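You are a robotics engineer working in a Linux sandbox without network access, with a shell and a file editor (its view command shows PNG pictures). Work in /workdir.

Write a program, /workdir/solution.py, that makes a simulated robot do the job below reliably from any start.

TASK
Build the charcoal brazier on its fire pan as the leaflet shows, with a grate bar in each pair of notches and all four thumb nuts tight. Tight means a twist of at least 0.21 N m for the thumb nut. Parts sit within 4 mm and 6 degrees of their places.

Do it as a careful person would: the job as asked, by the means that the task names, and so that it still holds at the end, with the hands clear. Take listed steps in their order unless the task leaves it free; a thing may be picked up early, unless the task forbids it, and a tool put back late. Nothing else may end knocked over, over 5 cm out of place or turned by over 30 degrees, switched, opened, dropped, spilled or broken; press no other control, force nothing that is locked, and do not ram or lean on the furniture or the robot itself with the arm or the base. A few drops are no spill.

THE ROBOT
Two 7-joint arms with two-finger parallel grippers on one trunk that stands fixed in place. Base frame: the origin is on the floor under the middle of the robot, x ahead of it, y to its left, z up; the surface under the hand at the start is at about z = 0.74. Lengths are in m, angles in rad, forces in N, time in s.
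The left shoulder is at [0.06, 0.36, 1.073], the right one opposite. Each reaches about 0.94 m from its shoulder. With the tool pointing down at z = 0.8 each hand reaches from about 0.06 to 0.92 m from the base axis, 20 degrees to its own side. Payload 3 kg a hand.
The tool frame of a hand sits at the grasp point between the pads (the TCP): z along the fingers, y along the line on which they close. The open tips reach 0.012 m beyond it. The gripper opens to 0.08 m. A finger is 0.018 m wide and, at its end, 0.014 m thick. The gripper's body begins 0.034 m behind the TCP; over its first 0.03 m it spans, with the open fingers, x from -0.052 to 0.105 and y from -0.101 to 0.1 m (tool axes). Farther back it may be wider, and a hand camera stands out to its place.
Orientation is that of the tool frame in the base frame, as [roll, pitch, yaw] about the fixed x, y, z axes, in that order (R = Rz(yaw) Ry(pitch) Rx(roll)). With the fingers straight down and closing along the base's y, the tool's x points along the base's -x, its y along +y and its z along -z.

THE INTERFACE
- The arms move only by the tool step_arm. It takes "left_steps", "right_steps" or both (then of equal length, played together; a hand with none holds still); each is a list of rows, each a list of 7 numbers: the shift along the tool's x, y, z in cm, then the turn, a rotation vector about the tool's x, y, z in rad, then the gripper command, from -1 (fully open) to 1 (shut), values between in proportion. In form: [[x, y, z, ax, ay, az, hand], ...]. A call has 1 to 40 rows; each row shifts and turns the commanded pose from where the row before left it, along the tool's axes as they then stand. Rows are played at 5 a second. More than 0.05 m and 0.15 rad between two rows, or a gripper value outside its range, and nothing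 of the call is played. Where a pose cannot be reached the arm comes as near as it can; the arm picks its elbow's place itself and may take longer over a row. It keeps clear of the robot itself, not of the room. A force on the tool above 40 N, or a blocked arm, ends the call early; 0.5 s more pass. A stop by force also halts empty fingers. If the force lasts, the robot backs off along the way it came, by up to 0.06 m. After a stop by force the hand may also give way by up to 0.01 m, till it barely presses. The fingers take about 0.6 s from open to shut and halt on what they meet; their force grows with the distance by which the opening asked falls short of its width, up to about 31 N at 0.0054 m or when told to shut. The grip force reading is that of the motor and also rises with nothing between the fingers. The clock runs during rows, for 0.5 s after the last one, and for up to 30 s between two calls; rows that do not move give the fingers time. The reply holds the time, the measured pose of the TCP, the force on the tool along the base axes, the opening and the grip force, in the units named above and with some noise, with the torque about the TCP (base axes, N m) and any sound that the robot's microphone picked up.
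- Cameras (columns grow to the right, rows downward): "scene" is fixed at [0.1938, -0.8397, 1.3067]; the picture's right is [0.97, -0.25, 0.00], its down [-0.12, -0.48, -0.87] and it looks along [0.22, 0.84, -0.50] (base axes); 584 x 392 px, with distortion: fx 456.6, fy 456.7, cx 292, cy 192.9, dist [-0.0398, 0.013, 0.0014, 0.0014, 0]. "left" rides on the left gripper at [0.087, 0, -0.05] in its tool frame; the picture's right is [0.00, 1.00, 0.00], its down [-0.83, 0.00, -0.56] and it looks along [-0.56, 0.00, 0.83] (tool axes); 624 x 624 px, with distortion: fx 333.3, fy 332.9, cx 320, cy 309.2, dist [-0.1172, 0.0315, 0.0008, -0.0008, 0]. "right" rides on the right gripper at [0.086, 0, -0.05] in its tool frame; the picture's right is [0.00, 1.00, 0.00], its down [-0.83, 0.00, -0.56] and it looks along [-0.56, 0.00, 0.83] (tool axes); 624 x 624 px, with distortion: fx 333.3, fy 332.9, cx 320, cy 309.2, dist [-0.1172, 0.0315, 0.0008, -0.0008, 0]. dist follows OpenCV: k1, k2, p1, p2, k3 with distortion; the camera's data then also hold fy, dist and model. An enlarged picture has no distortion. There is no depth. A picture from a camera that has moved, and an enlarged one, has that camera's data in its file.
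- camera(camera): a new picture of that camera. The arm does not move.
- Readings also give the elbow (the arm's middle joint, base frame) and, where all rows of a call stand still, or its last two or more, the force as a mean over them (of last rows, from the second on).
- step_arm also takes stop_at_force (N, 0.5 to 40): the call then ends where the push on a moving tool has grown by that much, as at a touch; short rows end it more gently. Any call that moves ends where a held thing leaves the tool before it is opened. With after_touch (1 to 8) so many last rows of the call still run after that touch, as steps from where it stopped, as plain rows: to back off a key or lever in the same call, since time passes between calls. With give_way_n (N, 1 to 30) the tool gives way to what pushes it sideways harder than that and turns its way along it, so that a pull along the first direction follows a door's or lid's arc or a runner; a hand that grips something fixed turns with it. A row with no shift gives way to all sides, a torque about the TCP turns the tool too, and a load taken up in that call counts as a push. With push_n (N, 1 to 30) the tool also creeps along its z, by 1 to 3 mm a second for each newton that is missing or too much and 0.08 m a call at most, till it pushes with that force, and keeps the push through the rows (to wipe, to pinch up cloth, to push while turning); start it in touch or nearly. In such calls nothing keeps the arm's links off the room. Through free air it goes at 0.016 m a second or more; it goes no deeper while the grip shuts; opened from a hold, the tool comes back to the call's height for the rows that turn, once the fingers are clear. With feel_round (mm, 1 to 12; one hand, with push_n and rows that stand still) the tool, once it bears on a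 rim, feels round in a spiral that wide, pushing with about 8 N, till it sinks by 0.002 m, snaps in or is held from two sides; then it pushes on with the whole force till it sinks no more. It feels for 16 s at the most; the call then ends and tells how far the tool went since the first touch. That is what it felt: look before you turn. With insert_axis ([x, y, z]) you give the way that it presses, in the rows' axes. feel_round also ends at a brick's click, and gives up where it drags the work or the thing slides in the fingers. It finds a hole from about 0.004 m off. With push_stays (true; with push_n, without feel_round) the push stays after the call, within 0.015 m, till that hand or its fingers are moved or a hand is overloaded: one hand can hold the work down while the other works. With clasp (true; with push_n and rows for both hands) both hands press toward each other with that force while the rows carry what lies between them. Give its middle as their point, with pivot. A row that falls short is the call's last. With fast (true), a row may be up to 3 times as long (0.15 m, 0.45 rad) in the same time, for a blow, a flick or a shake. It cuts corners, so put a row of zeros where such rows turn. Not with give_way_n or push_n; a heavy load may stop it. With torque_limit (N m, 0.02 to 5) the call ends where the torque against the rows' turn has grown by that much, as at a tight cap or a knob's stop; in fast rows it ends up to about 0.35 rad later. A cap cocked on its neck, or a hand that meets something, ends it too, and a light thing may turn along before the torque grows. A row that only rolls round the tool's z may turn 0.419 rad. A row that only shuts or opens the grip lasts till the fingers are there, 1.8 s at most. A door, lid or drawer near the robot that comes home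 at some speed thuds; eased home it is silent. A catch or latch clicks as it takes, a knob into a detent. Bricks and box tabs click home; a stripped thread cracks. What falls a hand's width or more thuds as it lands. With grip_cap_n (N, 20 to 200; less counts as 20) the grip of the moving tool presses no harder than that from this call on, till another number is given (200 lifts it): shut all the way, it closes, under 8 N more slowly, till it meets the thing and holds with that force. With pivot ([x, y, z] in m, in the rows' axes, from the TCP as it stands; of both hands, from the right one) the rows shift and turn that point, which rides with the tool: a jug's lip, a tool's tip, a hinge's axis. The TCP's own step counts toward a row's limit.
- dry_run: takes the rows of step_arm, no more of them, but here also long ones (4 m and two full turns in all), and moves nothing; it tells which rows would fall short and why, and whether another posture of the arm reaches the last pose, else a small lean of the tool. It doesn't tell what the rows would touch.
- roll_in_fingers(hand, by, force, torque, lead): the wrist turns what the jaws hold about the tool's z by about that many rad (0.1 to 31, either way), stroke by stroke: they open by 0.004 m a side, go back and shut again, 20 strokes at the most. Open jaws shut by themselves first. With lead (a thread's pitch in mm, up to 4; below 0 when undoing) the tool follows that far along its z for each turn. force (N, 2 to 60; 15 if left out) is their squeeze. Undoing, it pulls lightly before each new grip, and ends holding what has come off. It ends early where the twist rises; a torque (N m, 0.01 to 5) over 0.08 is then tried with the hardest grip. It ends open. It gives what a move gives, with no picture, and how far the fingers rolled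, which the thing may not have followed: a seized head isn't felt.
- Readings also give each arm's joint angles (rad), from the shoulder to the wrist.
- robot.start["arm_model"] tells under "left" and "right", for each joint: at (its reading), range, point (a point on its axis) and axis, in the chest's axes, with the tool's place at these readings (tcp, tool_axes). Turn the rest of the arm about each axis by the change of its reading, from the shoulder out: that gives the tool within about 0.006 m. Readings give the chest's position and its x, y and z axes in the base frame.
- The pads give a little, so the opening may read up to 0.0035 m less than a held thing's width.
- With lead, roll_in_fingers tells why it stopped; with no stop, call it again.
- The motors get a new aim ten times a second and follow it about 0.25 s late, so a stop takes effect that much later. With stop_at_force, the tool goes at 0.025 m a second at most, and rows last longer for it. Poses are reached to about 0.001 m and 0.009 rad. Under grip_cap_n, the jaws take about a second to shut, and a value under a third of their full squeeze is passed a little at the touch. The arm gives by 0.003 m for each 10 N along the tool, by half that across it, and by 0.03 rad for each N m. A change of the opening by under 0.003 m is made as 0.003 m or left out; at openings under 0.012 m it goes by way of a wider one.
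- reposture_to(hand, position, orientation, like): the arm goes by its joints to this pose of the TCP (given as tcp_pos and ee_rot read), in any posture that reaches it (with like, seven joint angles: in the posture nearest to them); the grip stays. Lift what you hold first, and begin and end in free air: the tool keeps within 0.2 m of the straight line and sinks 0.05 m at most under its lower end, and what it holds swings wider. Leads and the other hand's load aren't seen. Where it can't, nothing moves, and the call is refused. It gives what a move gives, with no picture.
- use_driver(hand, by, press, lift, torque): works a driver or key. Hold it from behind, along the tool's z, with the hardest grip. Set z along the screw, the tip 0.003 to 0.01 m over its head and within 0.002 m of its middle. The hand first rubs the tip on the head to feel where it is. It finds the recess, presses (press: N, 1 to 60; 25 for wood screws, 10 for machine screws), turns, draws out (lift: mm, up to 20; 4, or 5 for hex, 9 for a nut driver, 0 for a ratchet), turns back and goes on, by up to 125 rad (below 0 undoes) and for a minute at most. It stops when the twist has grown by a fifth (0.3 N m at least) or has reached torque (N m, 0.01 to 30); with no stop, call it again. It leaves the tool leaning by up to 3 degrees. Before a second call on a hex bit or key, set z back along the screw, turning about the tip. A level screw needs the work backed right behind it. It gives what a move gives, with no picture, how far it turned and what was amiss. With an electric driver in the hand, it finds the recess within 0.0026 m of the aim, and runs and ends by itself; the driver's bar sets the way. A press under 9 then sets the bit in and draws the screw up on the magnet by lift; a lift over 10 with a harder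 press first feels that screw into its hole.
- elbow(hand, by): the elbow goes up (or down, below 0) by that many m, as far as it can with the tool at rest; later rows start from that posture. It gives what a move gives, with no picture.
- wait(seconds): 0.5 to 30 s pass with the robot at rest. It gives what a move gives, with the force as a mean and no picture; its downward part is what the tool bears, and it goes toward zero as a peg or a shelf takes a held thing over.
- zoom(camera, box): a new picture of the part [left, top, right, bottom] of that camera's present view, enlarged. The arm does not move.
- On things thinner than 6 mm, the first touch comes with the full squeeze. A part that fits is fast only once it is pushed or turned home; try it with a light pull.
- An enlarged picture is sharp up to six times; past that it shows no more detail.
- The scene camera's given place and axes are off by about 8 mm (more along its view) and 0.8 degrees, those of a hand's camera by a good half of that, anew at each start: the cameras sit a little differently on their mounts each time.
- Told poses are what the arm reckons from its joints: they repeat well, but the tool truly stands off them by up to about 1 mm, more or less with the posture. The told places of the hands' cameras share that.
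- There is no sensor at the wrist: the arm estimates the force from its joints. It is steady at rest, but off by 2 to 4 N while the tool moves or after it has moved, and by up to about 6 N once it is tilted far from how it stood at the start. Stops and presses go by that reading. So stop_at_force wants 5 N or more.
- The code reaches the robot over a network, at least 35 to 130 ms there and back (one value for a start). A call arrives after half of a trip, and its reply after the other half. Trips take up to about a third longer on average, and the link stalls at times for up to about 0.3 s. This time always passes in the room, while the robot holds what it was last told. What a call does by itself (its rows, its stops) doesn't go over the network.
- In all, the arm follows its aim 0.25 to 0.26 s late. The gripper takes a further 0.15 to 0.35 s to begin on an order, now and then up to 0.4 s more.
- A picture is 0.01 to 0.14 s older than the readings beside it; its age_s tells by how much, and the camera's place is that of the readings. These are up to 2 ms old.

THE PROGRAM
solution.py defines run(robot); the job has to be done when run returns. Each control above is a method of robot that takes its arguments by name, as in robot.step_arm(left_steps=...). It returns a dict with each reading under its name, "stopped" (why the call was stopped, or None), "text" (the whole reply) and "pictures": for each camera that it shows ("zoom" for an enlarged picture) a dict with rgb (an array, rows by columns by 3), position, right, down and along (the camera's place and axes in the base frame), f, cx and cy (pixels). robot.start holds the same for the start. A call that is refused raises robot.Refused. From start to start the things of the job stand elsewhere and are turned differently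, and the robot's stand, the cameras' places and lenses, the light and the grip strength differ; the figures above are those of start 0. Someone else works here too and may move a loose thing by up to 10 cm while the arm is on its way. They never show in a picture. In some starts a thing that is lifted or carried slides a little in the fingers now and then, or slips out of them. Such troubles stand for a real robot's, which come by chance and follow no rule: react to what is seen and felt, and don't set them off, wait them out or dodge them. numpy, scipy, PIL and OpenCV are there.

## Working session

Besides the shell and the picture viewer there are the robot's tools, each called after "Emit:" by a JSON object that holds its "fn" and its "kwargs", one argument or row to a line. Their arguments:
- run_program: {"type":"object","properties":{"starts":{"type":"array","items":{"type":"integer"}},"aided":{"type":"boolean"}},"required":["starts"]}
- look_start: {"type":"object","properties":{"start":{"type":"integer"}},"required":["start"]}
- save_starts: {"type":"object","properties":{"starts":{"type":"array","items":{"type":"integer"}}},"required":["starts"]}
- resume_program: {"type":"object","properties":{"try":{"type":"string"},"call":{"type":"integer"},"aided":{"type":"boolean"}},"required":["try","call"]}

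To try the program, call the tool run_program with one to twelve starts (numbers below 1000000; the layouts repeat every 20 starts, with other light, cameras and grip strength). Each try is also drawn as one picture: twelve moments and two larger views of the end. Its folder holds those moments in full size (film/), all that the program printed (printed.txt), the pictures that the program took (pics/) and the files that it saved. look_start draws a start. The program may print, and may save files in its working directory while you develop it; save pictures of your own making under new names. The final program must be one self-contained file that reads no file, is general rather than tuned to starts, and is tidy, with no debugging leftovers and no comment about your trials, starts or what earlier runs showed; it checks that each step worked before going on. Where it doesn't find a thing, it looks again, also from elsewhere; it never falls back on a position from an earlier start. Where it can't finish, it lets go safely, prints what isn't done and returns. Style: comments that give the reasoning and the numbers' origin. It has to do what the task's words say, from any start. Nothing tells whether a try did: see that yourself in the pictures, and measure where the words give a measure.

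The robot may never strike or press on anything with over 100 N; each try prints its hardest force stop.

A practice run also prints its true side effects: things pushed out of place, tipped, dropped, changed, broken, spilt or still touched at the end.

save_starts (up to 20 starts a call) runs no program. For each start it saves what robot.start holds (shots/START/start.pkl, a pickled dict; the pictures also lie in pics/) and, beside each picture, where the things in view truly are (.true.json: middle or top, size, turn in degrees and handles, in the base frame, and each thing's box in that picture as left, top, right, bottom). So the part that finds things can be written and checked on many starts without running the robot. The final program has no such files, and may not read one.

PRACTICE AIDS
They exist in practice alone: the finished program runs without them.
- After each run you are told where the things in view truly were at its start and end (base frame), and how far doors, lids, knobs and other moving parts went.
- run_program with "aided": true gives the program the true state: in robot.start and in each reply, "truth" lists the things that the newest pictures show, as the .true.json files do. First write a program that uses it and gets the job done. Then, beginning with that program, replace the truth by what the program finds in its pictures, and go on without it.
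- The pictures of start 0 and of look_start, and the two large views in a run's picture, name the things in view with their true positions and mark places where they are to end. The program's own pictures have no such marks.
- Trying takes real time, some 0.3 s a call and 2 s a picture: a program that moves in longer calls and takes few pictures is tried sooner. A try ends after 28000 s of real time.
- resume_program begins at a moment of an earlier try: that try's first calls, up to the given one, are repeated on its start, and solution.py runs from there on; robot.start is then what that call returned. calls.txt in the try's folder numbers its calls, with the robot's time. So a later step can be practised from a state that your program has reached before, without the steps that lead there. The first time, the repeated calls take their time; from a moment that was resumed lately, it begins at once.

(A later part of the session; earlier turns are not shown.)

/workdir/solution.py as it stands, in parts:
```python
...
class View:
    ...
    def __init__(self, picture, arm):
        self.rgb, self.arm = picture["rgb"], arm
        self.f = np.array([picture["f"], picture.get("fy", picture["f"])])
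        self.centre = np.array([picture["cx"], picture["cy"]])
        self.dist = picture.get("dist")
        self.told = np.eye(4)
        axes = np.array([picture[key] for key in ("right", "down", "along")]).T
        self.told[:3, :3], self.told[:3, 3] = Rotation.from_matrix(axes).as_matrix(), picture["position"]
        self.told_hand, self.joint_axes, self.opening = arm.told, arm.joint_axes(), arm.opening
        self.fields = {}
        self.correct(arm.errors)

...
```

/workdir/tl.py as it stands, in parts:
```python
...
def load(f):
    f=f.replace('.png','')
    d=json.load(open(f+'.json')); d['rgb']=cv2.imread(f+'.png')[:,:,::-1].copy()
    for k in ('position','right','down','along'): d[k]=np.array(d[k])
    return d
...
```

Emit:
{"fn": "run_program", "kwargs": {
  "starts": [324,325,326,327,328,329,330,331,332,333,334,335]
}}

```text
start 324: the program ran to its end; ended at 2600 s after 1277 calls; force stops 0; side effects: none; picture: runs/049_start324/film.png
truly, at the start (base frame, m): grooved post middle [0.312, -0.047, 0.785], turned 172.0 degrees; grate bar middle [0.223, 0.329, 0.748], turned -86.0 degrees; grooved post middle [0.261, -0.038, 0.785], turned 156.0 degrees; grate bar middle [0.282, 0.478, 0.748], turned -88.0 degrees; grooved post middle [0.249, 0.04, 0.785], turned 54.0 degrees; grate bar middle [0.335, 0.468, 0.748], turned -88.0 degrees; grooved post middle [0.416, -0.268, 0.785], turned -62.0 degrees; grate bar middle [0.38, 0.438, 0.748], turned -87.0 degrees; vented wind plate middle [0.508, -0.132, 0.791], turned -114.0 degrees; notched side plate middle [0.426, -0.095, 0.791], turned -114.0 degrees; top rail middle [0.435, 0.573, 0.744], turned -88.0 degrees; vented wind plate middle [0.549, -0.151, 0.791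], turned -114.0 degrees; notched side plate middle [0.467, -0.114, 0.791], turned -114.0 degrees; top rail middle [0.637, 0.548, 0.744], turned -22.0 degrees; thumb nut middle [0.479, 0.374, 0.747], turned -45.0 degrees; thumb nut middle [0.33, -0.233, 0.747], turned -57.0 degrees
truly, at the end (base frame, m): grooved post middle [0.495, 0.045, 0.809], turned -179.0 degrees; grate bar middle [0.34, 0.16, 0.845], turned 90.0 degrees; grooved post middle [0.305, 0.045, 0.809], turned -180.0 degrees; grate bar middle [0.38, 0.16, 0.845], turned -90.0 degrees; grooved post middle [0.305, 0.275, 0.809], turned 0.0 degrees; grate bar middle [0.419, 0.159, 0.845], turned -90.0 degrees; grooved post middle [0.495, 0.274, 0.809], turned 0.0 degrees; grate bar middle [0.46, 0.16, 0.845], turned -90.0 degrees; vented wind plate middle [0.495, 0.16, 0.807], turned -90.0 degrees; notched side plate middle [0.4, 0.275, 0.807], turned 0.0 degrees; top rail middle [0.399, 0.044, 0.858], turned 0.0 degrees; vented wind plate middle [0.305, 0.16, 0.807], turned -90.0 degrees; notched side plate middle [0.4, 0.045, 0.807], turned 0.0 degrees; top rail middle [0.4, 0.274, 0.858], turned 0.0 degrees; thumb nut middle [0.495, 0.274, 0.869], turned -23.0 degrees; thumb nut middle [0.305, 0.274, 0.869], turned -37.0 degrees
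The brazier is built and its four nuts are tight.

start 325: the program ran to its end; ended at 3244 s after 1692 calls; force stops 0; side effects: none; picture: runs/049_start325/film.png
truly, at the start (base frame, m): grooved post middle [0.349, -0.117, 0.785], turned 87.0 degrees; grate bar middle [0.322, 0.281, 0.748], turned -88.0 degrees; grooved post middle [0.422, -0.331, 0.785], turned -154.0 degrees; grate bar middle [0.38, 0.36, 0.748], turned -93.0 degrees; grooved post middle [0.324, -0.339, 0.785], turned 4.0 degrees; grate bar middle [0.433, 0.35, 0.748], turned 85.0 degrees; grooved post middle [0.484, -0.108, 0.785], turned 142.0 degrees; grate bar middle [0.486, 0.346, 0.748], turned -89.0 degrees; vented wind plate middle [0.605, -0.285, 0.791], turned -114.0 degrees; notched side plate middle [0.523, -0.249, 0.791], turned -114.0 degrees; top rail middle [0.528, 0.364, 0.744], turned -91.0 degrees; vented wind plate middle [0.647, -0.303, 0.791], turned -114.0 degrees; notched side plate middle [0.564, -0.267, 0.791], turned -114.0 degrees; top rail middle [0.59, 0.357, 0.744], turned -87.0 degrees; thumb nut middle [0.721, 0.427, 0.747], turned -19.0 degrees; thumb nut middle [0.331, 0.057, 0.747], turned -144.0 degrees
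truly, at the end (base frame, m): grooved post middle [0.594, 0.174, 0.809], turned 90.0 degrees; grate bar middle [0.558, 0.06, 0.845], turned -90.0 degrees; grooved post middle [0.593, -0.055, 0.809], turned -91.0 degrees; grate bar middle [0.438, 0.06, 0.845], turned -90.0 degrees; grooved post middle [0.402, -0.055, 0.809], turned 0.0 degrees; grate bar middle [0.518, 0.06, 0.845], turned 90.0 degrees; grooved post middle [0.404, 0.175, 0.809], turned 88.0 degrees; grate bar middle [0.478, 0.06, 0.845], turned 90.0 degrees; vented wind plate middle [0.403, 0.061, 0.807], turned -90.0 degrees; notched side plate middle [0.499, 0.175, 0.807], turned 0.0 degrees; top rail middle [0.499, 0.175, 0.858], turned 0.0 degrees; vented wind plate middle [0.593, 0.06, 0.807], turned -90.0 degrees; notched side plate middle [0.498, -0.055, 0.807], turned 180.0 degrees; top rail middle [0.497, -0.054, 0.858], turned 0.0 degrees; thumb nut middle [0.594, 0.174, 0.869], turned -64.0 degrees; thumb nut middle [0.593, -0.056, 0.869], turned 107.0 degrees
Setback: the vented wind plate slipped out of the fingers.
Setback: the grate bar slipped out of the fingers.
Setback: the grate bar is no longer where it was.
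Setback: the grate bar slipped out of the fingers.
Setback: the grate bar slipped out of the fingers.
Setback: the grate bar slipped out of the fingers.
The brazier is built and its four nuts are tight.

start 326: the program ran to its end; ended at 2732 s after 1402 calls; force stops 0; side effects: none; picture: runs/049_start326/film.png
truly, at the start (base frame, m): grooved post middle [0.26, -0.298, 0.785], turned 150.0 degrees; grate bar middle [0.225, 0.128, 0.748], turned -85.0 degrees; grooved post middle [0.239, -0.388, 0.785], turned -40.0 degrees; grate bar middle [0.284, 0.306, 0.748], turned -92.0 degrees; grooved post middle [0.391, -0.428, 0.785], turned 98.0 degrees; grate bar middle [0.324, 0.29, 0.748], turned -92.0 degrees; grooved post middle [0.549, -0.458, 0.785], turned 18.0 degrees; grate bar middle [0.369, 0.296, 0.748], turned -89.0 degrees; vented wind plate middle [0.477, -0.313, 0.791], turned -98.0 degrees; notched side plate middle [0.388, -0.301, 0.791], turned -98.0 degrees; top rail middle [0.433, 0.245, 0.744], turned -92.0 degrees; vented wind plate middle [0.522, -0.319, 0.791], turned -98.0 degrees; notched side plate middle [0.432, -0.307, 0.791], turned -98.0 degrees; top rail middle [0.537, 0.359, 0.744], turned 60.0 degrees; thumb nut middle [0.531, 0.161, 0.747], turned 156.0 degrees; thumb nut middle [0.33, -0.54, 0.747], turned 109.0 degrees
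truly, at the end (base frame, m): grooved post middle [0.492, -0.156, 0.809], turned 179.0 degrees; grate bar middle [0.338, -0.039, 0.845], turned -90.0 degrees; grooved post middle [0.302, -0.155, 0.809], turned 88.0 degrees; grate bar middle [0.418, -0.04, 0.845], turned -91.0 degrees; grooved post middle [0.303, 0.075, 0.809], turned 90.0 degrees; grate bar middle [0.458, -0.041, 0.845], turned -91.0 degrees; grooved post middle [0.493, 0.074, 0.809], turned 90.0 degrees; grate bar middle [0.378, -0.04, 0.845], turned -90.0 degrees; vented wind plate middle [0.303, -0.039, 0.807], turned -90.0 degrees; notched side plate middle [0.397, -0.156, 0.807], turned -180.0 degrees; top rail middle [0.396, -0.156, 0.858], turned 180.0 degrees; vented wind plate middle [0.492, -0.041, 0.807], turned -90.0 degrees; notched side plate middle [0.399, 0.075, 0.807], turned 0.0 degrees; top rail middle [0.399, 0.075, 0.858], turned 180.0 degrees; thumb nut middle [0.493, 0.074, 0.869], turned 166.0 degrees; thumb nut middle [0.302, -0.155, 0.869], turned 131.0 degrees
Setback: the post slipped out of the fingers.
The brazier is built and its four nuts are tight.

start 327: the program ran to its end; ended at 2363 s after 1195 calls; force stops 0; side effects: none; picture: runs/049_start327/film.png
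truly, at the start (base frame, m): grooved post middle [0.313, -0.106, 0.785], turned -143.0 degrees; grate bar middle [0.277, 0.419, 0.748], turned -99.0 degrees; grooved post middle [0.397, -0.1, 0.785], turned -41.0 degrees; grate bar middle [0.338, 0.438, 0.748], turned -92.0 degrees; grooved post middle [0.529, -0.351, 0.785], turned -8.0 degrees; grate bar middle [0.377, 0.431, 0.748], turned -92.0 degrees; grooved post middle [0.41, -0.205, 0.785], turned -152.0 degrees; grate bar middle [0.437, 0.388, 0.748], turned -91.0 degrees; vented wind plate middle [0.572, -0.178, 0.791], turned -75.0 degrees; notched side plate middle [0.485, -0.201, 0.791], turned -75.0 degrees; top rail middle [0.488, 0.46, 0.744], turned -84.0 degrees; vented wind plate middle [0.616, -0.167, 0.791], turned -75.0 degrees; notched side plate middle [0.529, -0.19, 0.791], turned -75.0 degrees; top rail middle [0.561, 0.398, 0.744], turned -89.0 degrees; thumb nut middle [0.613, 0.304, 0.747], turned -12.0 degrees; thumb nut middle [0.412, -0.274, 0.747], turned -179.0 degrees
truly, at the end (base frame, m): grooved post middle [0.546, 0.225, 0.809], turned -89.0 degrees; grate bar middle [0.39, 0.11, 0.845], turned 90.0 degrees; grooved post middle [0.545, -0.005, 0.809], turned -92.0 degrees; grate bar middle [0.43, 0.109, 0.845], turned -90.0 degrees; grooved post middle [0.356, 0.225, 0.809], turned -2.0 degrees; grate bar middle [0.47, 0.111, 0.845], turned -90.0 degrees; grooved post middle [0.355, -0.005, 0.809], turned -91.0 degrees; grate bar middle [0.51, 0.11, 0.845], turned -90.0 degrees; vented wind plate middle [0.355, 0.11, 0.807], turned -90.0 degrees; notched side plate middle [0.45, -0.005, 0.807], turned -180.0 degrees; top rail middle [0.45, -0.005, 0.858], turned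 0.0 degrees; vented wind plate middle [0.545, 0.11, 0.807], turned -90.0 degrees; notched side plate middle [0.451, 0.224, 0.807], turned 0.0 degrees; top rail middle [0.45, 0.225, 0.858], turned 0.0 degrees; thumb nut middle [0.545, -0.005, 0.869], turned -121.0 degrees; thumb nut middle [0.355, 0.225, 0.869], turned -130.0 degrees
The brazier is built and its four nuts are tight.

start 328: the program ran to its end; ended at 2373 s after 1264 calls; force stops 0; side effects: none; picture: runs/049_start328/film.png
truly, at the start (base frame, m): grooved post middle [0.415, -0.207, 0.785], turned 125.0 degrees; grate bar middle [0.339, 0.314, 0.748], turned -89.0 degrees; grooved post middle [0.434, -0.459, 0.785], turned 117.0 degrees; grate bar middle [0.381, 0.329, 0.748], turned -90.0 degrees; grooved post middle [0.461, -0.377, 0.785], turned 169.0 degrees; grate bar middle [0.42, 0.348, 0.748], turned -90.0 degrees; grooved post middle [0.327, -0.305, 0.785], turned 152.0 degrees; grate bar middle [0.476, 0.295, 0.748], turned -93.0 degrees; vented wind plate middle [0.6, -0.297, 0.791], turned -89.0 degrees; notched side plate middle [0.51, -0.298, 0.791], turned -89.0 degrees; top rail middle [0.555, 0.346, 0.744], turned -77.0 degrees; vented wind plate middle [0.645, -0.296, 0.791], turned -89.0 degrees; notched side plate middle [0.555, -0.297, 0.791], turned -89.0 degrees; top rail middle [0.801, 0.316, 0.744], turned -166.0 degrees; thumb nut middle [0.672, 0.18, 0.747], turned 148.0 degrees; thumb nut middle [0.358, -0.17, 0.747], turned -39.0 degrees
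truly, at the end (base frame, m): grooved post middle [0.594, 0.125, 0.809], turned 88.0 degrees; grate bar middle [0.479, 0.01, 0.845], turned -90.0 degrees; grooved post middle [0.595, -0.105, 0.809], turned -179.0 degrees; grate bar middle [0.439, 0.01, 0.845], turned -90.0 degrees; grooved post middle [0.405, -0.105, 0.809], turned -90.0 degrees; grate bar middle [0.519, 0.01, 0.845], turned -90.0 degrees; grooved post middle [0.404, 0.125, 0.809], turned -180.0 degrees; grate bar middle [0.56, 0.011, 0.845], turned -90.0 degrees; vented wind plate middle [0.404, 0.01, 0.807], turned -90.0 degrees; notched side plate middle [0.499, 0.125, 0.807], turned 0.0 degrees; top rail middle [0.499, 0.125, 0.858], turned 0.0 degrees; vented wind plate middle [0.594, 0.01, 0.807], turned -90.0 degrees; notched side plate middle [0.5, -0.105, 0.807], turned 180.0 degrees; top rail middle [0.5, -0.106, 0.858], turned 0.0 degrees; thumb nut middle [0.594, 0.125, 0.869], turned -166.0 degrees; thumb nut middle [0.404, -0.105, 0.869], turned -37.0 degrees
Setback: the grate bar slipped out of the fingers.
The brazier is built and its four nuts are tight.

start 329: the program ran to its end; ended at 2649 s after 1314 calls; force stops 1, the hardest at 46 N; side effects: none; picture: runs/049_start329/film.png
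truly, at the start (base frame, m): grooved post middle [0.447, -0.385, 0.785], turned 76.0 degrees; grate bar middle [0.285, 0.333, 0.748], turned -89.0 degrees; grooved post middle [0.509, -0.446, 0.785], turned 139.0 degrees; grate bar middle [0.331, 0.285, 0.748], turned -94.0 degrees; grooved post middle [0.36, -0.237, 0.785], turned -110.0 degrees; grate bar middle [0.383, 0.331, 0.748], turned -89.0 degrees; grooved post middle [0.375, -0.289, 0.785], turned -157.0 degrees; grate bar middle [0.427, 0.324, 0.748], turned -90.0 degrees; vented wind plate middle [0.584, -0.274, 0.791], turned -88.0 degrees; notched side plate middle [0.494, -0.277, 0.791], turned -88.0 degrees; top rail middle [0.498, 0.337, 0.744], turned -89.0 degrees; vented wind plate middle [0.629, -0.273, 0.791], turned -88.0 degrees; notched side plate middle [0.539, -0.276, 0.791], turned -88.0 degrees; top rail middle [0.557, 0.34, 0.744], turned -88.0 degrees; thumb nut middle [0.666, 0.156, 0.747], turned 89.0 degrees; thumb nut middle [0.337, -0.374, 0.747], turned 153.0 degrees
truly, at the end (base frame, m): grooved post middle [0.545, -0.106, 0.809], turned 92.0 degrees; grate bar middle [0.389, 0.008, 0.845], turned -90.0 degrees; grooved post middle [0.353, 0.123, 0.809], turned 180.0 degrees; grate bar middle [0.509, 0.01, 0.845], turned -89.0 degrees; grooved post middle [0.543, 0.124, 0.809], turned -90.0 degrees; grate bar middle [0.468, 0.009, 0.845], turned -89.0 degrees; grooved post middle [0.355, -0.106, 0.809], turned -89.0 degrees; grate bar middle [0.429, 0.01, 0.845], turned -90.0 degrees; vented wind plate middle [0.544, 0.01, 0.807], turned -89.0 degrees; notched side plate middle [0.448, 0.124, 0.807], turned 1.0 degrees; top rail middle [0.449, 0.124, 0.858], turned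 0.0 degrees; vented wind plate middle [0.354, 0.009, 0.807], turned -90.0 degrees; notched side plate middle [0.45, -0.106, 0.807], turned -180.0 degrees; top rail middle [0.45, -0.106, 0.858], turned -180.0 degrees; thumb nut middle [0.544, -0.105, 0.869], turned -2.0 degrees; thumb nut middle [0.354, -0.107, 0.869], turned 131.0 degrees
Setback: the thumb nut does not come tight.
The brazier is built and its four nuts are tight.

start 330: the program ran to its end; ended at 3011 s after 1624 calls; force stops 0; side effects: none; picture: runs/049_start330/film.png
truly, at the start (base frame, m): grooved post middle [0.408, -0.157, 0.785], turned -127.0 degrees; grate bar middle [0.299, 0.414, 0.748], turned -90.0 degrees; grooved post middle [0.399, -0.226, 0.785], turned -175.0 degrees; grate bar middle [0.346, 0.346, 0.748], turned -89.0 degrees; grooved post middle [0.373, -0.379, 0.785], turned -78.0 degrees; grate bar middle [0.388, 0.357, 0.748], turned -90.0 degrees; grooved post middle [0.608, -0.111, 0.785], turned 34.0 degrees; grate bar middle [0.422, 0.39, 0.748], turned -91.0 degrees; vented wind plate middle [0.578, -0.258, 0.791], turned -98.0 degrees; notched side plate middle [0.489, -0.245, 0.791], turned -98.0 degrees; top rail middle [0.476, 0.367, 0.744], turned -88.0 degrees; vented wind plate middle [0.623, -0.264, 0.791], turned -98.0 degrees; notched side plate middle [0.533, -0.252, 0.791], turned -98.0 degrees; top rail middle [0.559, 0.365, 0.744], turned -95.0 degrees; thumb nut middle [0.606, -0.014, 0.747], turned 82.0 degrees; thumb nut middle [0.414, -0.305, 0.747], turned 161.0 degrees
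truly, at the end (base frame, m): grooved post middle [0.544, 0.175, 0.809], turned -90.0 degrees; grate bar middle [0.388, 0.061, 0.845], turned 90.0 degrees; grooved post middle [0.543, -0.055, 0.809], turned -90.0 degrees; grate bar middle [0.509, 0.06, 0.845], turned -90.0 degrees; grooved post middle [0.353, -0.055, 0.809], turned 0.0 degrees; grate bar middle [0.429, 0.059, 0.845], turned -90.0 degrees; grooved post middle [0.354, 0.176, 0.809], turned -1.0 degrees; grate bar middle [0.469, 0.06, 0.845], turned -90.0 degrees; vented wind plate middle [0.354, 0.062, 0.807], turned -90.0 degrees; notched side plate middle [0.448, -0.055, 0.807], turned 180.0 degrees; top rail middle [0.448, -0.055, 0.858], turned 180.0 degrees; vented wind plate middle [0.544, 0.06, 0.807], turned -90.0 degrees; notched side plate middle [0.449, 0.175, 0.807], turned 0.0 degrees; top rail middle [0.449, 0.175, 0.858], turned 0.0 degrees; thumb nut middle [0.354, 0.175, 0.869], turned -42.0 degrees; thumb nut middle [0.544, 0.175, 0.869], turned 57.0 degrees
Setback: the thumb nut slipped out of the fingers.
Setback: the thumb nut slipped out of the fingers.
Setback: the thumb nut slipped out of the fingers.
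Setback: the thumb nut lay upside down.
The brazier is built and its four nuts are tight.

start 331: the program ran to its end; ended at 3058 s after 1629 calls; force stops 0; side effects: none; picture: runs/049_start331/film.png
truly, at the start (base frame, m): grooved post middle [0.595, 0.03, 0.785], turned 28.0 degrees; grate bar middle [0.241, 0.198, 0.748], turned 86.0 degrees; grooved post middle [0.48, -0.109, 0.785], turned 20.0 degrees; grate bar middle [0.291, 0.381, 0.748], turned -93.0 degrees; grooved post middle [0.394, -0.387, 0.785], turned -85.0 degrees; grate bar middle [0.34, 0.386, 0.748], turned -90.0 degrees; grooved post middle [0.336, -0.332, 0.785], turned 149.0 degrees; grate bar middle [0.378, 0.356, 0.748], turned -89.0 degrees; vented wind plate middle [0.512, -0.252, 0.791], turned -101.0 degrees; notched side plate middle [0.423, -0.234, 0.791], turned -101.0 degrees; top rail middle [0.427, 0.358, 0.744], turned -92.0 degrees; vented wind plate middle [0.556, -0.26, 0.791], turned -101.0 degrees; notched side plate middle [0.468, -0.243, 0.791], turned -101.0 degrees; top rail middle [0.502, 0.359, 0.744], turned -76.0 degrees; thumb nut middle [0.602, 0.25, 0.747], turned -171.0 degrees; thumb nut middle [0.336, -0.145, 0.747], turned -28.0 degrees
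truly, at the end (base frame, m): grooved post middle [0.495, 0.174, 0.809], turned 0.0 degrees; grate bar middle [0.46, 0.059, 0.845], turned 90.0 degrees; grooved post middle [0.304, 0.175, 0.809], turned 0.0 degrees; grate bar middle [0.339, 0.06, 0.845], turned 90.0 degrees; grooved post middle [0.494, -0.056, 0.809], turned 1.0 degrees; grate bar middle [0.379, 0.059, 0.845], turned -90.0 degrees; grooved post middle [0.303, -0.056, 0.809], turned -91.0 degrees; grate bar middle [0.42, 0.059, 0.845], turned -90.0 degrees; vented wind plate middle [0.303, 0.06, 0.807], turned -90.0 degrees; notched side plate middle [0.399, -0.056, 0.807], turned 180.0 degrees; top rail middle [0.399, 0.174, 0.858], turned 0.0 degrees; vented wind plate middle [0.494, 0.059, 0.807], turned -90.0 degrees; notched side plate middle [0.4, 0.175, 0.807], turned 0.0 degrees; top rail middle [0.399, -0.056, 0.858], turned 180.0 degrees; thumb nut middle [0.494, 0.174, 0.869], turned 102.0 degrees; thumb nut middle [0.304, 0.175, 0.869], turned -29.0 degrees
Setback: the post slipped out of the fingers.
Setback: the post slipped out of the fingers.
Setback: the left arm could not reach where it was sent.
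Setback: the grate bar slipped out of the fingers.
Setback: the grate bar slipped out of the fingers.
The brazier is built and its four nuts are tight.

start 332: the program ran to its end; ended at 2622 s after 1349 calls; force stops 0; side effects: none; picture: runs/049_start332/film.png
truly, at the start (base frame, m): grooved post middle [0.472, -0.288, 0.785], turned -109.0 degrees; grate bar middle [0.225, 0.456, 0.748], turned -82.0 degrees; grooved post middle [0.293, -0.071, 0.785], turned 17.0 degrees; grate bar middle [0.294, 0.483, 0.748], turned -90.0 degrees; grooved post middle [0.422, -0.306, 0.785], turned -170.0 degrees; grate bar middle [0.336, 0.476, 0.748], turned -87.0 degrees; grooved post middle [0.347, -0.344, 0.785], turned 27.0 degrees; grate bar middle [0.386, 0.47, 0.748], turned -86.0 degrees; vented wind plate middle [0.55, -0.166, 0.791], turned -107.0 degrees; notched side plate middle [0.464, -0.14, 0.791], turned -107.0 degrees; top rail middle [0.437, 0.46, 0.744], turned -90.0 degrees; vented wind plate middle [0.594, -0.179, 0.791], turned -107.0 degrees; notched side plate middle [0.507, -0.153, 0.791], turned -107.0 degrees; top rail middle [0.598, 0.536, 0.744], turned -160.0 degrees; thumb nut middle [0.596, 0.291, 0.747], turned -62.0 degrees; thumb nut middle [0.238, 0.063, 0.747], turned 170.0 degrees
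truly, at the end (base frame, m): grooved post middle [0.494, 0.045, 0.809], turned -88.0 degrees; grate bar middle [0.34, 0.16, 0.845], turned -90.0 degrees; grooved post middle [0.495, 0.275, 0.809], turned 0.0 degrees; grate bar middle [0.379, 0.161, 0.845], turned 90.0 degrees; grooved post middle [0.305, 0.275, 0.809], turned -90.0 degrees; grate bar middle [0.419, 0.16, 0.845], turned -90.0 degrees; grooved post middle [0.305, 0.046, 0.809], turned 88.0 degrees; grate bar middle [0.459, 0.161, 0.845], turned -90.0 degrees; vented wind plate middle [0.305, 0.161, 0.807], turned -90.0 degrees; notched side plate middle [0.4, 0.275, 0.807], turned 0.0 degrees; top rail middle [0.399, 0.276, 0.858], turned 0.0 degrees; vented wind plate middle [0.494, 0.16, 0.807], turned -90.0 degrees; notched side plate middle [0.399, 0.045, 0.807], turned 0.0 degrees; top rail middle [0.399, 0.045, 0.858], turned 180.0 degrees; thumb nut middle [0.494, 0.045, 0.869], turned -148.0 degrees; thumb nut middle [0.305, 0.275, 0.869], turned -52.0 degrees
Setback: the notched side plate does not sit in its place.
The brazier is built and its four nuts are tight.

start 333: the program ran to its end; ended at 2768 s after 1414 calls; force stops 0; side effects: none; picture: runs/049_start333/film.png
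truly, at the start (base frame, m): grooved post middle [0.541, -0.424, 0.785], turned -24.0 degrees; grate bar middle [0.245, 0.259, 0.748], turned -86.0 degrees; grooved post middle [0.323, -0.416, 0.785], turned -91.0 degrees; grate bar middle [0.297, 0.302, 0.748], turned -87.0 degrees; grooved post middle [0.485, -0.401, 0.785], turned 146.0 degrees; grate bar middle [0.342, 0.298, 0.748], turned -92.0 degrees; grooved post middle [0.533, -0.281, 0.785], turned 175.0 degrees; grate bar middle [0.39, 0.298, 0.748], turned -91.0 degrees; vented wind plate middle [0.391, -0.258, 0.791], turned -97.0 degrees; notched side plate middle [0.301, -0.248, 0.791], turned -97.0 degrees; top rail middle [0.442, 0.305, 0.744], turned 89.0 degrees; vented wind plate middle [0.436, -0.263, 0.791], turned -97.0 degrees; notched side plate middle [0.346, -0.253, 0.791], turned -97.0 degrees; top rail middle [0.597, 0.362, 0.744], turned 88.0 degrees; thumb nut middle [0.58, -0.03, 0.747], turned 56.0 degrees; thumb nut middle [0.557, -0.13, 0.747], turned 19.0 degrees
truly, at the end (base frame, m): grooved post middle [0.494, 0.124, 0.809], turned 91.0 degrees; grate bar middle [0.338, 0.009, 0.845], turned -90.0 degrees; grooved post middle [0.303, -0.104, 0.809], turned -91.0 degrees; grate bar middle [0.459, 0.009, 0.845], turned -90.0 degrees; grooved post middle [0.493, -0.106, 0.809], turned 179.0 degrees; grate bar middle [0.419, 0.01, 0.845], turned -90.0 degrees; grooved post middle [0.305, 0.125, 0.809], turned -180.0 degrees; grate bar middle [0.379, 0.01, 0.845], turned -90.0 degrees; vented wind plate middle [0.304, 0.011, 0.807], turned -91.0 degrees; notched side plate middle [0.4, 0.125, 0.807], turned 0.0 degrees; top rail middle [0.399, 0.125, 0.858], turned 179.0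 degrees; vented wind plate middle [0.494, 0.009, 0.807], turned -90.0 degrees; notched side plate middle [0.398, -0.104, 0.807], turned 180.0 degrees; top rail middle [0.399, -0.105, 0.858], turned 0.0 degrees; thumb nut middle [0.304, 0.125, 0.869], turned 81.0 degrees; thumb nut middle [0.493, -0.106, 0.869], turned 68.0 degrees
Setback: the right arm could not reach where it was sent.
The brazier is built and its four nuts are tight.

start 334: the program ran to its end; ended at 2645 s after 1429 calls; force stops 0; side effects: none; picture: runs/049_start334/film.png
truly, at the start (base frame, m): grooved post middle [0.227, -0.201, 0.785], turned 144.0 degrees; grate bar middle [0.238, 0.266, 0.748], turned -78.0 degrees; grooved post middle [0.37, -0.237, 0.785], turned -11.0 degrees; grate bar middle [0.298, 0.374, 0.748], turned 88.0 degrees; grooved post middle [0.562, -0.137, 0.785], turned 11.0 degrees; grate bar middle [0.338, 0.308, 0.748], turned -88.0 degrees; grooved post middle [0.308, -0.337, 0.785], turned -158.0 degrees; grate bar middle [0.384, 0.286, 0.748], turned 87.0 degrees; vented wind plate middle [0.562, -0.319, 0.791], turned -106.0 degrees; notched side plate middle [0.476, -0.294, 0.791], turned -106.0 degrees; top rail middle [0.439, 0.328, 0.744], turned -87.0 degrees; vented wind plate middle [0.606, -0.331, 0.791], turned -106.0 degrees; notched side plate middle [0.519, -0.307, 0.791], turned -106.0 degrees; top rail middle [0.535, 0.302, 0.744], turned -89.0 degrees; thumb nut middle [0.552, 0.078, 0.747], turned -84.0 degrees; thumb nut middle [0.475, -0.165, 0.747], turned -71.0 degrees
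truly, at the end (base frame, m): grooved post middle [0.304, -0.072, 0.809], turned -180.0 degrees; grate bar middle [0.338, 0.044, 0.845], turned -90.0 degrees; grooved post middle [0.493, 0.158, 0.809], turned 0.0 degrees; grate bar middle [0.379, 0.043, 0.845], turned -90.0 degrees; grooved post middle [0.303, 0.159, 0.809], turned 89.0 degrees; grate bar middle [0.419, 0.044, 0.845], turned -90.0 degrees; grooved post middle [0.495, -0.072, 0.809], turned -89.0 degrees; grate bar middle [0.459, 0.044, 0.845], turned 90.0 degrees; vented wind plate middle [0.303, 0.044, 0.807], turned -90.0 degrees; notched side plate middle [0.399, -0.072, 0.807], turned -180.0 degrees; top rail middle [0.399, -0.072, 0.858], turned -180.0 degrees; vented wind plate middle [0.493, 0.043, 0.807], turned -90.0 degrees; notched side plate middle [0.399, 0.159, 0.807], turned 0.0 degrees; top rail middle [0.398, 0.159, 0.858], turned 0.0 degrees; thumb nut middle [0.494, -0.071, 0.869], turned 5.0 degrees; thumb nut middle [0.304, -0.072, 0.869], turned -94.0 degrees
The brazier is built and its four nuts are tight.

start 335: the program ran to its end; ended at 2502 s after 1327 calls; force stops 0; side effects: none; picture: runs/049_start335/film.png
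truly, at the start (base frame, m): grooved post middle [0.618, -0.097, 0.785], turned -132.0 degrees; grate bar middle [0.264, 0.411, 0.748], turned -91.0 degrees; grooved post middle [0.717, -0.163, 0.785], turned 130.0 degrees; grate bar middle [0.335, 0.412, 0.748], turned -95.0 degrees; grooved post middle [0.304, -0.208, 0.785], turned -79.0 degrees; grate bar middle [0.394, 0.438, 0.748], turned -92.0 degrees; grooved post middle [0.495, -0.379, 0.785], turned -76.0 degrees; grate bar middle [0.445, 0.419, 0.748], turned -86.0 degrees; vented wind plate middle [0.498, -0.206, 0.791], turned -78.0 degrees; notched side plate middle [0.41, -0.225, 0.791], turned -78.0 degrees; top rail middle [0.496, 0.434, 0.744], turned 91.0 degrees; vented wind plate middle [0.542, -0.197, 0.791], turned -78.0 degrees; notched side plate middle [0.454, -0.215, 0.791], turned -78.0 degrees; top rail middle [0.563, 0.396, 0.744], turned -83.0 degrees; thumb nut middle [0.633, 0.303, 0.747], turned -171.0 degrees; thumb nut middle [0.285, -0.106, 0.747], turned -33.0 degrees
truly, at the end (base frame, m): grooved post middle [0.543, -0.006, 0.809], turned 180.0 degrees; grate bar middle [0.389, 0.11, 0.845], turned 90.0 degrees; grooved post middle [0.353, -0.005, 0.809], turned -180.0 degrees; grate bar middle [0.428, 0.11, 0.845], turned -90.0 degrees; grooved post middle [0.544, 0.224, 0.809], turned -90.0 degrees; grate bar middle [0.468, 0.109, 0.845], turned -90.0 degrees; grooved post middle [0.354, 0.225, 0.809], turned -91.0 degrees; grate bar middle [0.508, 0.109, 0.845], turned -90.0 degrees; vented wind plate middle [0.544, 0.109, 0.807], turned -90.0 degrees; notched side plate middle [0.449, 0.224, 0.807], turned 0.0 degrees; top rail middle [0.45, 0.225, 0.858],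 turned 180.0 degrees; vented wind plate middle [0.353, 0.109, 0.807], turned -90.0 degrees; notched side plate middle [0.448, -0.005, 0.807], turned 180.0 degrees; top rail middle [0.448, -0.005, 0.858], turned -1.0 degrees; thumb nut middle [0.353, -0.005, 0.869], turned -162.0 degrees; thumb nut middle [0.544, 0.224, 0.869], turned -31.0 degrees
Setback: the grate bar is no longer where it was.
Setback: the thumb nut slipped out of the fingers.
The brazier is built and its four nuts are tight.
```

```bash
cd /workdir && cmp solution.py tmp/final_049.py && cmp solution.py runs/049_start335/solution.py && echo same; cat runs/049_start3*/printed.txt | grep -c slipped; grep -l slipped runs/049_start3*/printed.txt | wc -l; cat > tmp/endv.py <<'E'
import glob,sys,cv2,numpy as np,json,re
ims=[]
pans={324:(.4,.16),325:(.498,.06),326:(.398,-.04),327:(.45,.11),328:(.5,.01),329:(.449,.009),330:(.449,.06),331:(.399,.059),332:(.4,.16),333:(.399,.01),334:(.399,.043),335:(.449,.11)}
for s,(x,y) in pans.items():
    fs=sorted(glob.glob(f'runs/049_start{s}/pics/*.json'),key=lambda f:int(re.match(r'\d+',f.split('/')[-1])[0]))
    fs=[f for f in fs if 'true' not in f]
    for dx,dy in ((-1,1),(1,1),(1,-1),(-1,-1)):
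        p=np.array([x+.095*dx,y+.115*dy,.869]); im=np.zeros((150,150,3),np.uint8)
        for f in fs[::-1]:
            c=json.load(open(f))
            if 'zoom' not in f: continue
            d=p-c['position']; z=d@c['along']
            if z<0.05: continue
            u,v=c['cx']+c['f']*(d@c['right'])/z,c['cy']+c['f']*(d@c['down'])/z
            I=cv2.imread(f[:-5]+'.png'); H=I.shape[0]
            if abs(u-H/2)<H/3 and abs(v-H/2)<H/3:
                im=cv2.resize(((I/255.)**0.75*255).astype(np.uint8),(150,150),interpolation=cv2.INTER_AREA); break
        cv2.putText(im,str(s),(2,12),0,0.45,(0,0,255),1); ims.append(im)
cv2.imwrite('tmp/end.png',np.vstack([np.hstack(ims[i:i+8]) for i in range(0,48,8)]))
E
./py tmp/endv.py
```

```text
same
15
6
```

View /workdir/tmp/end.png

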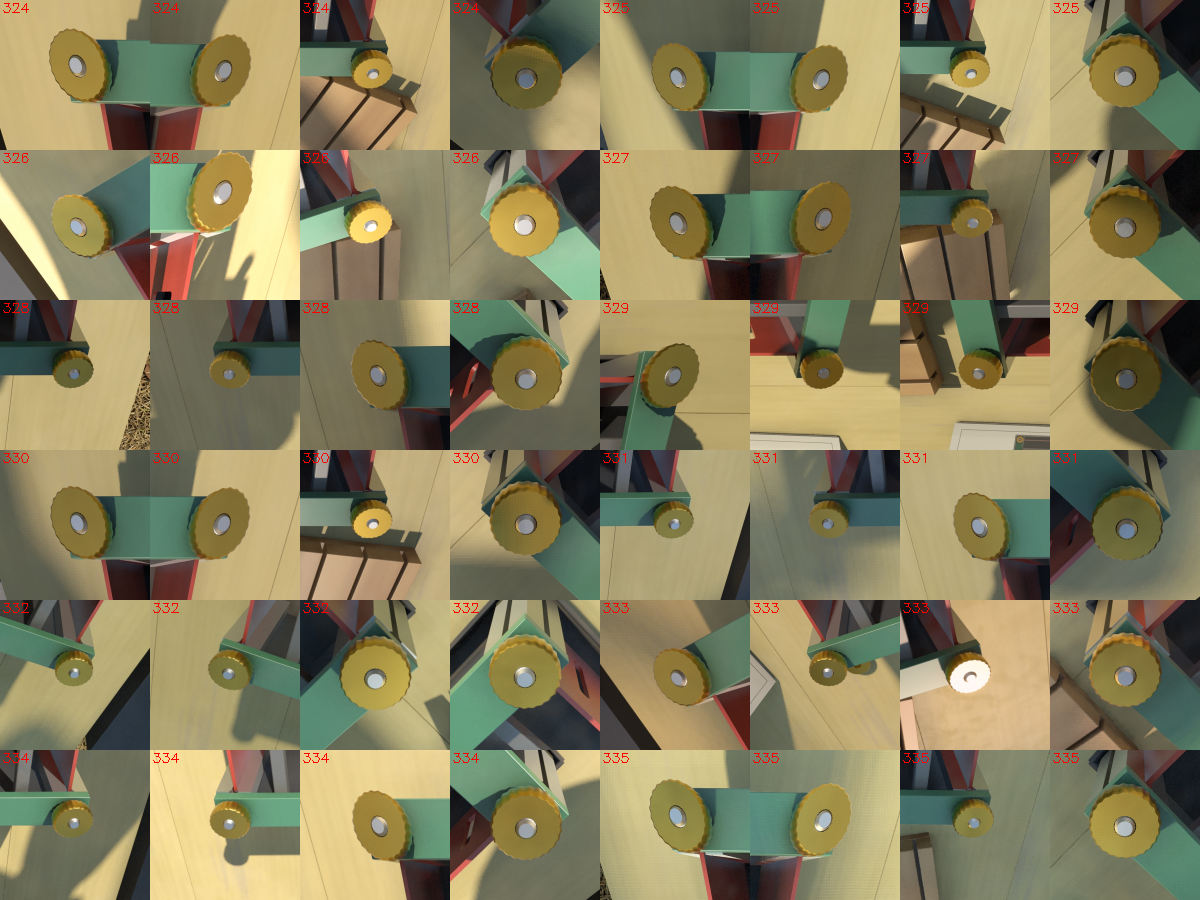

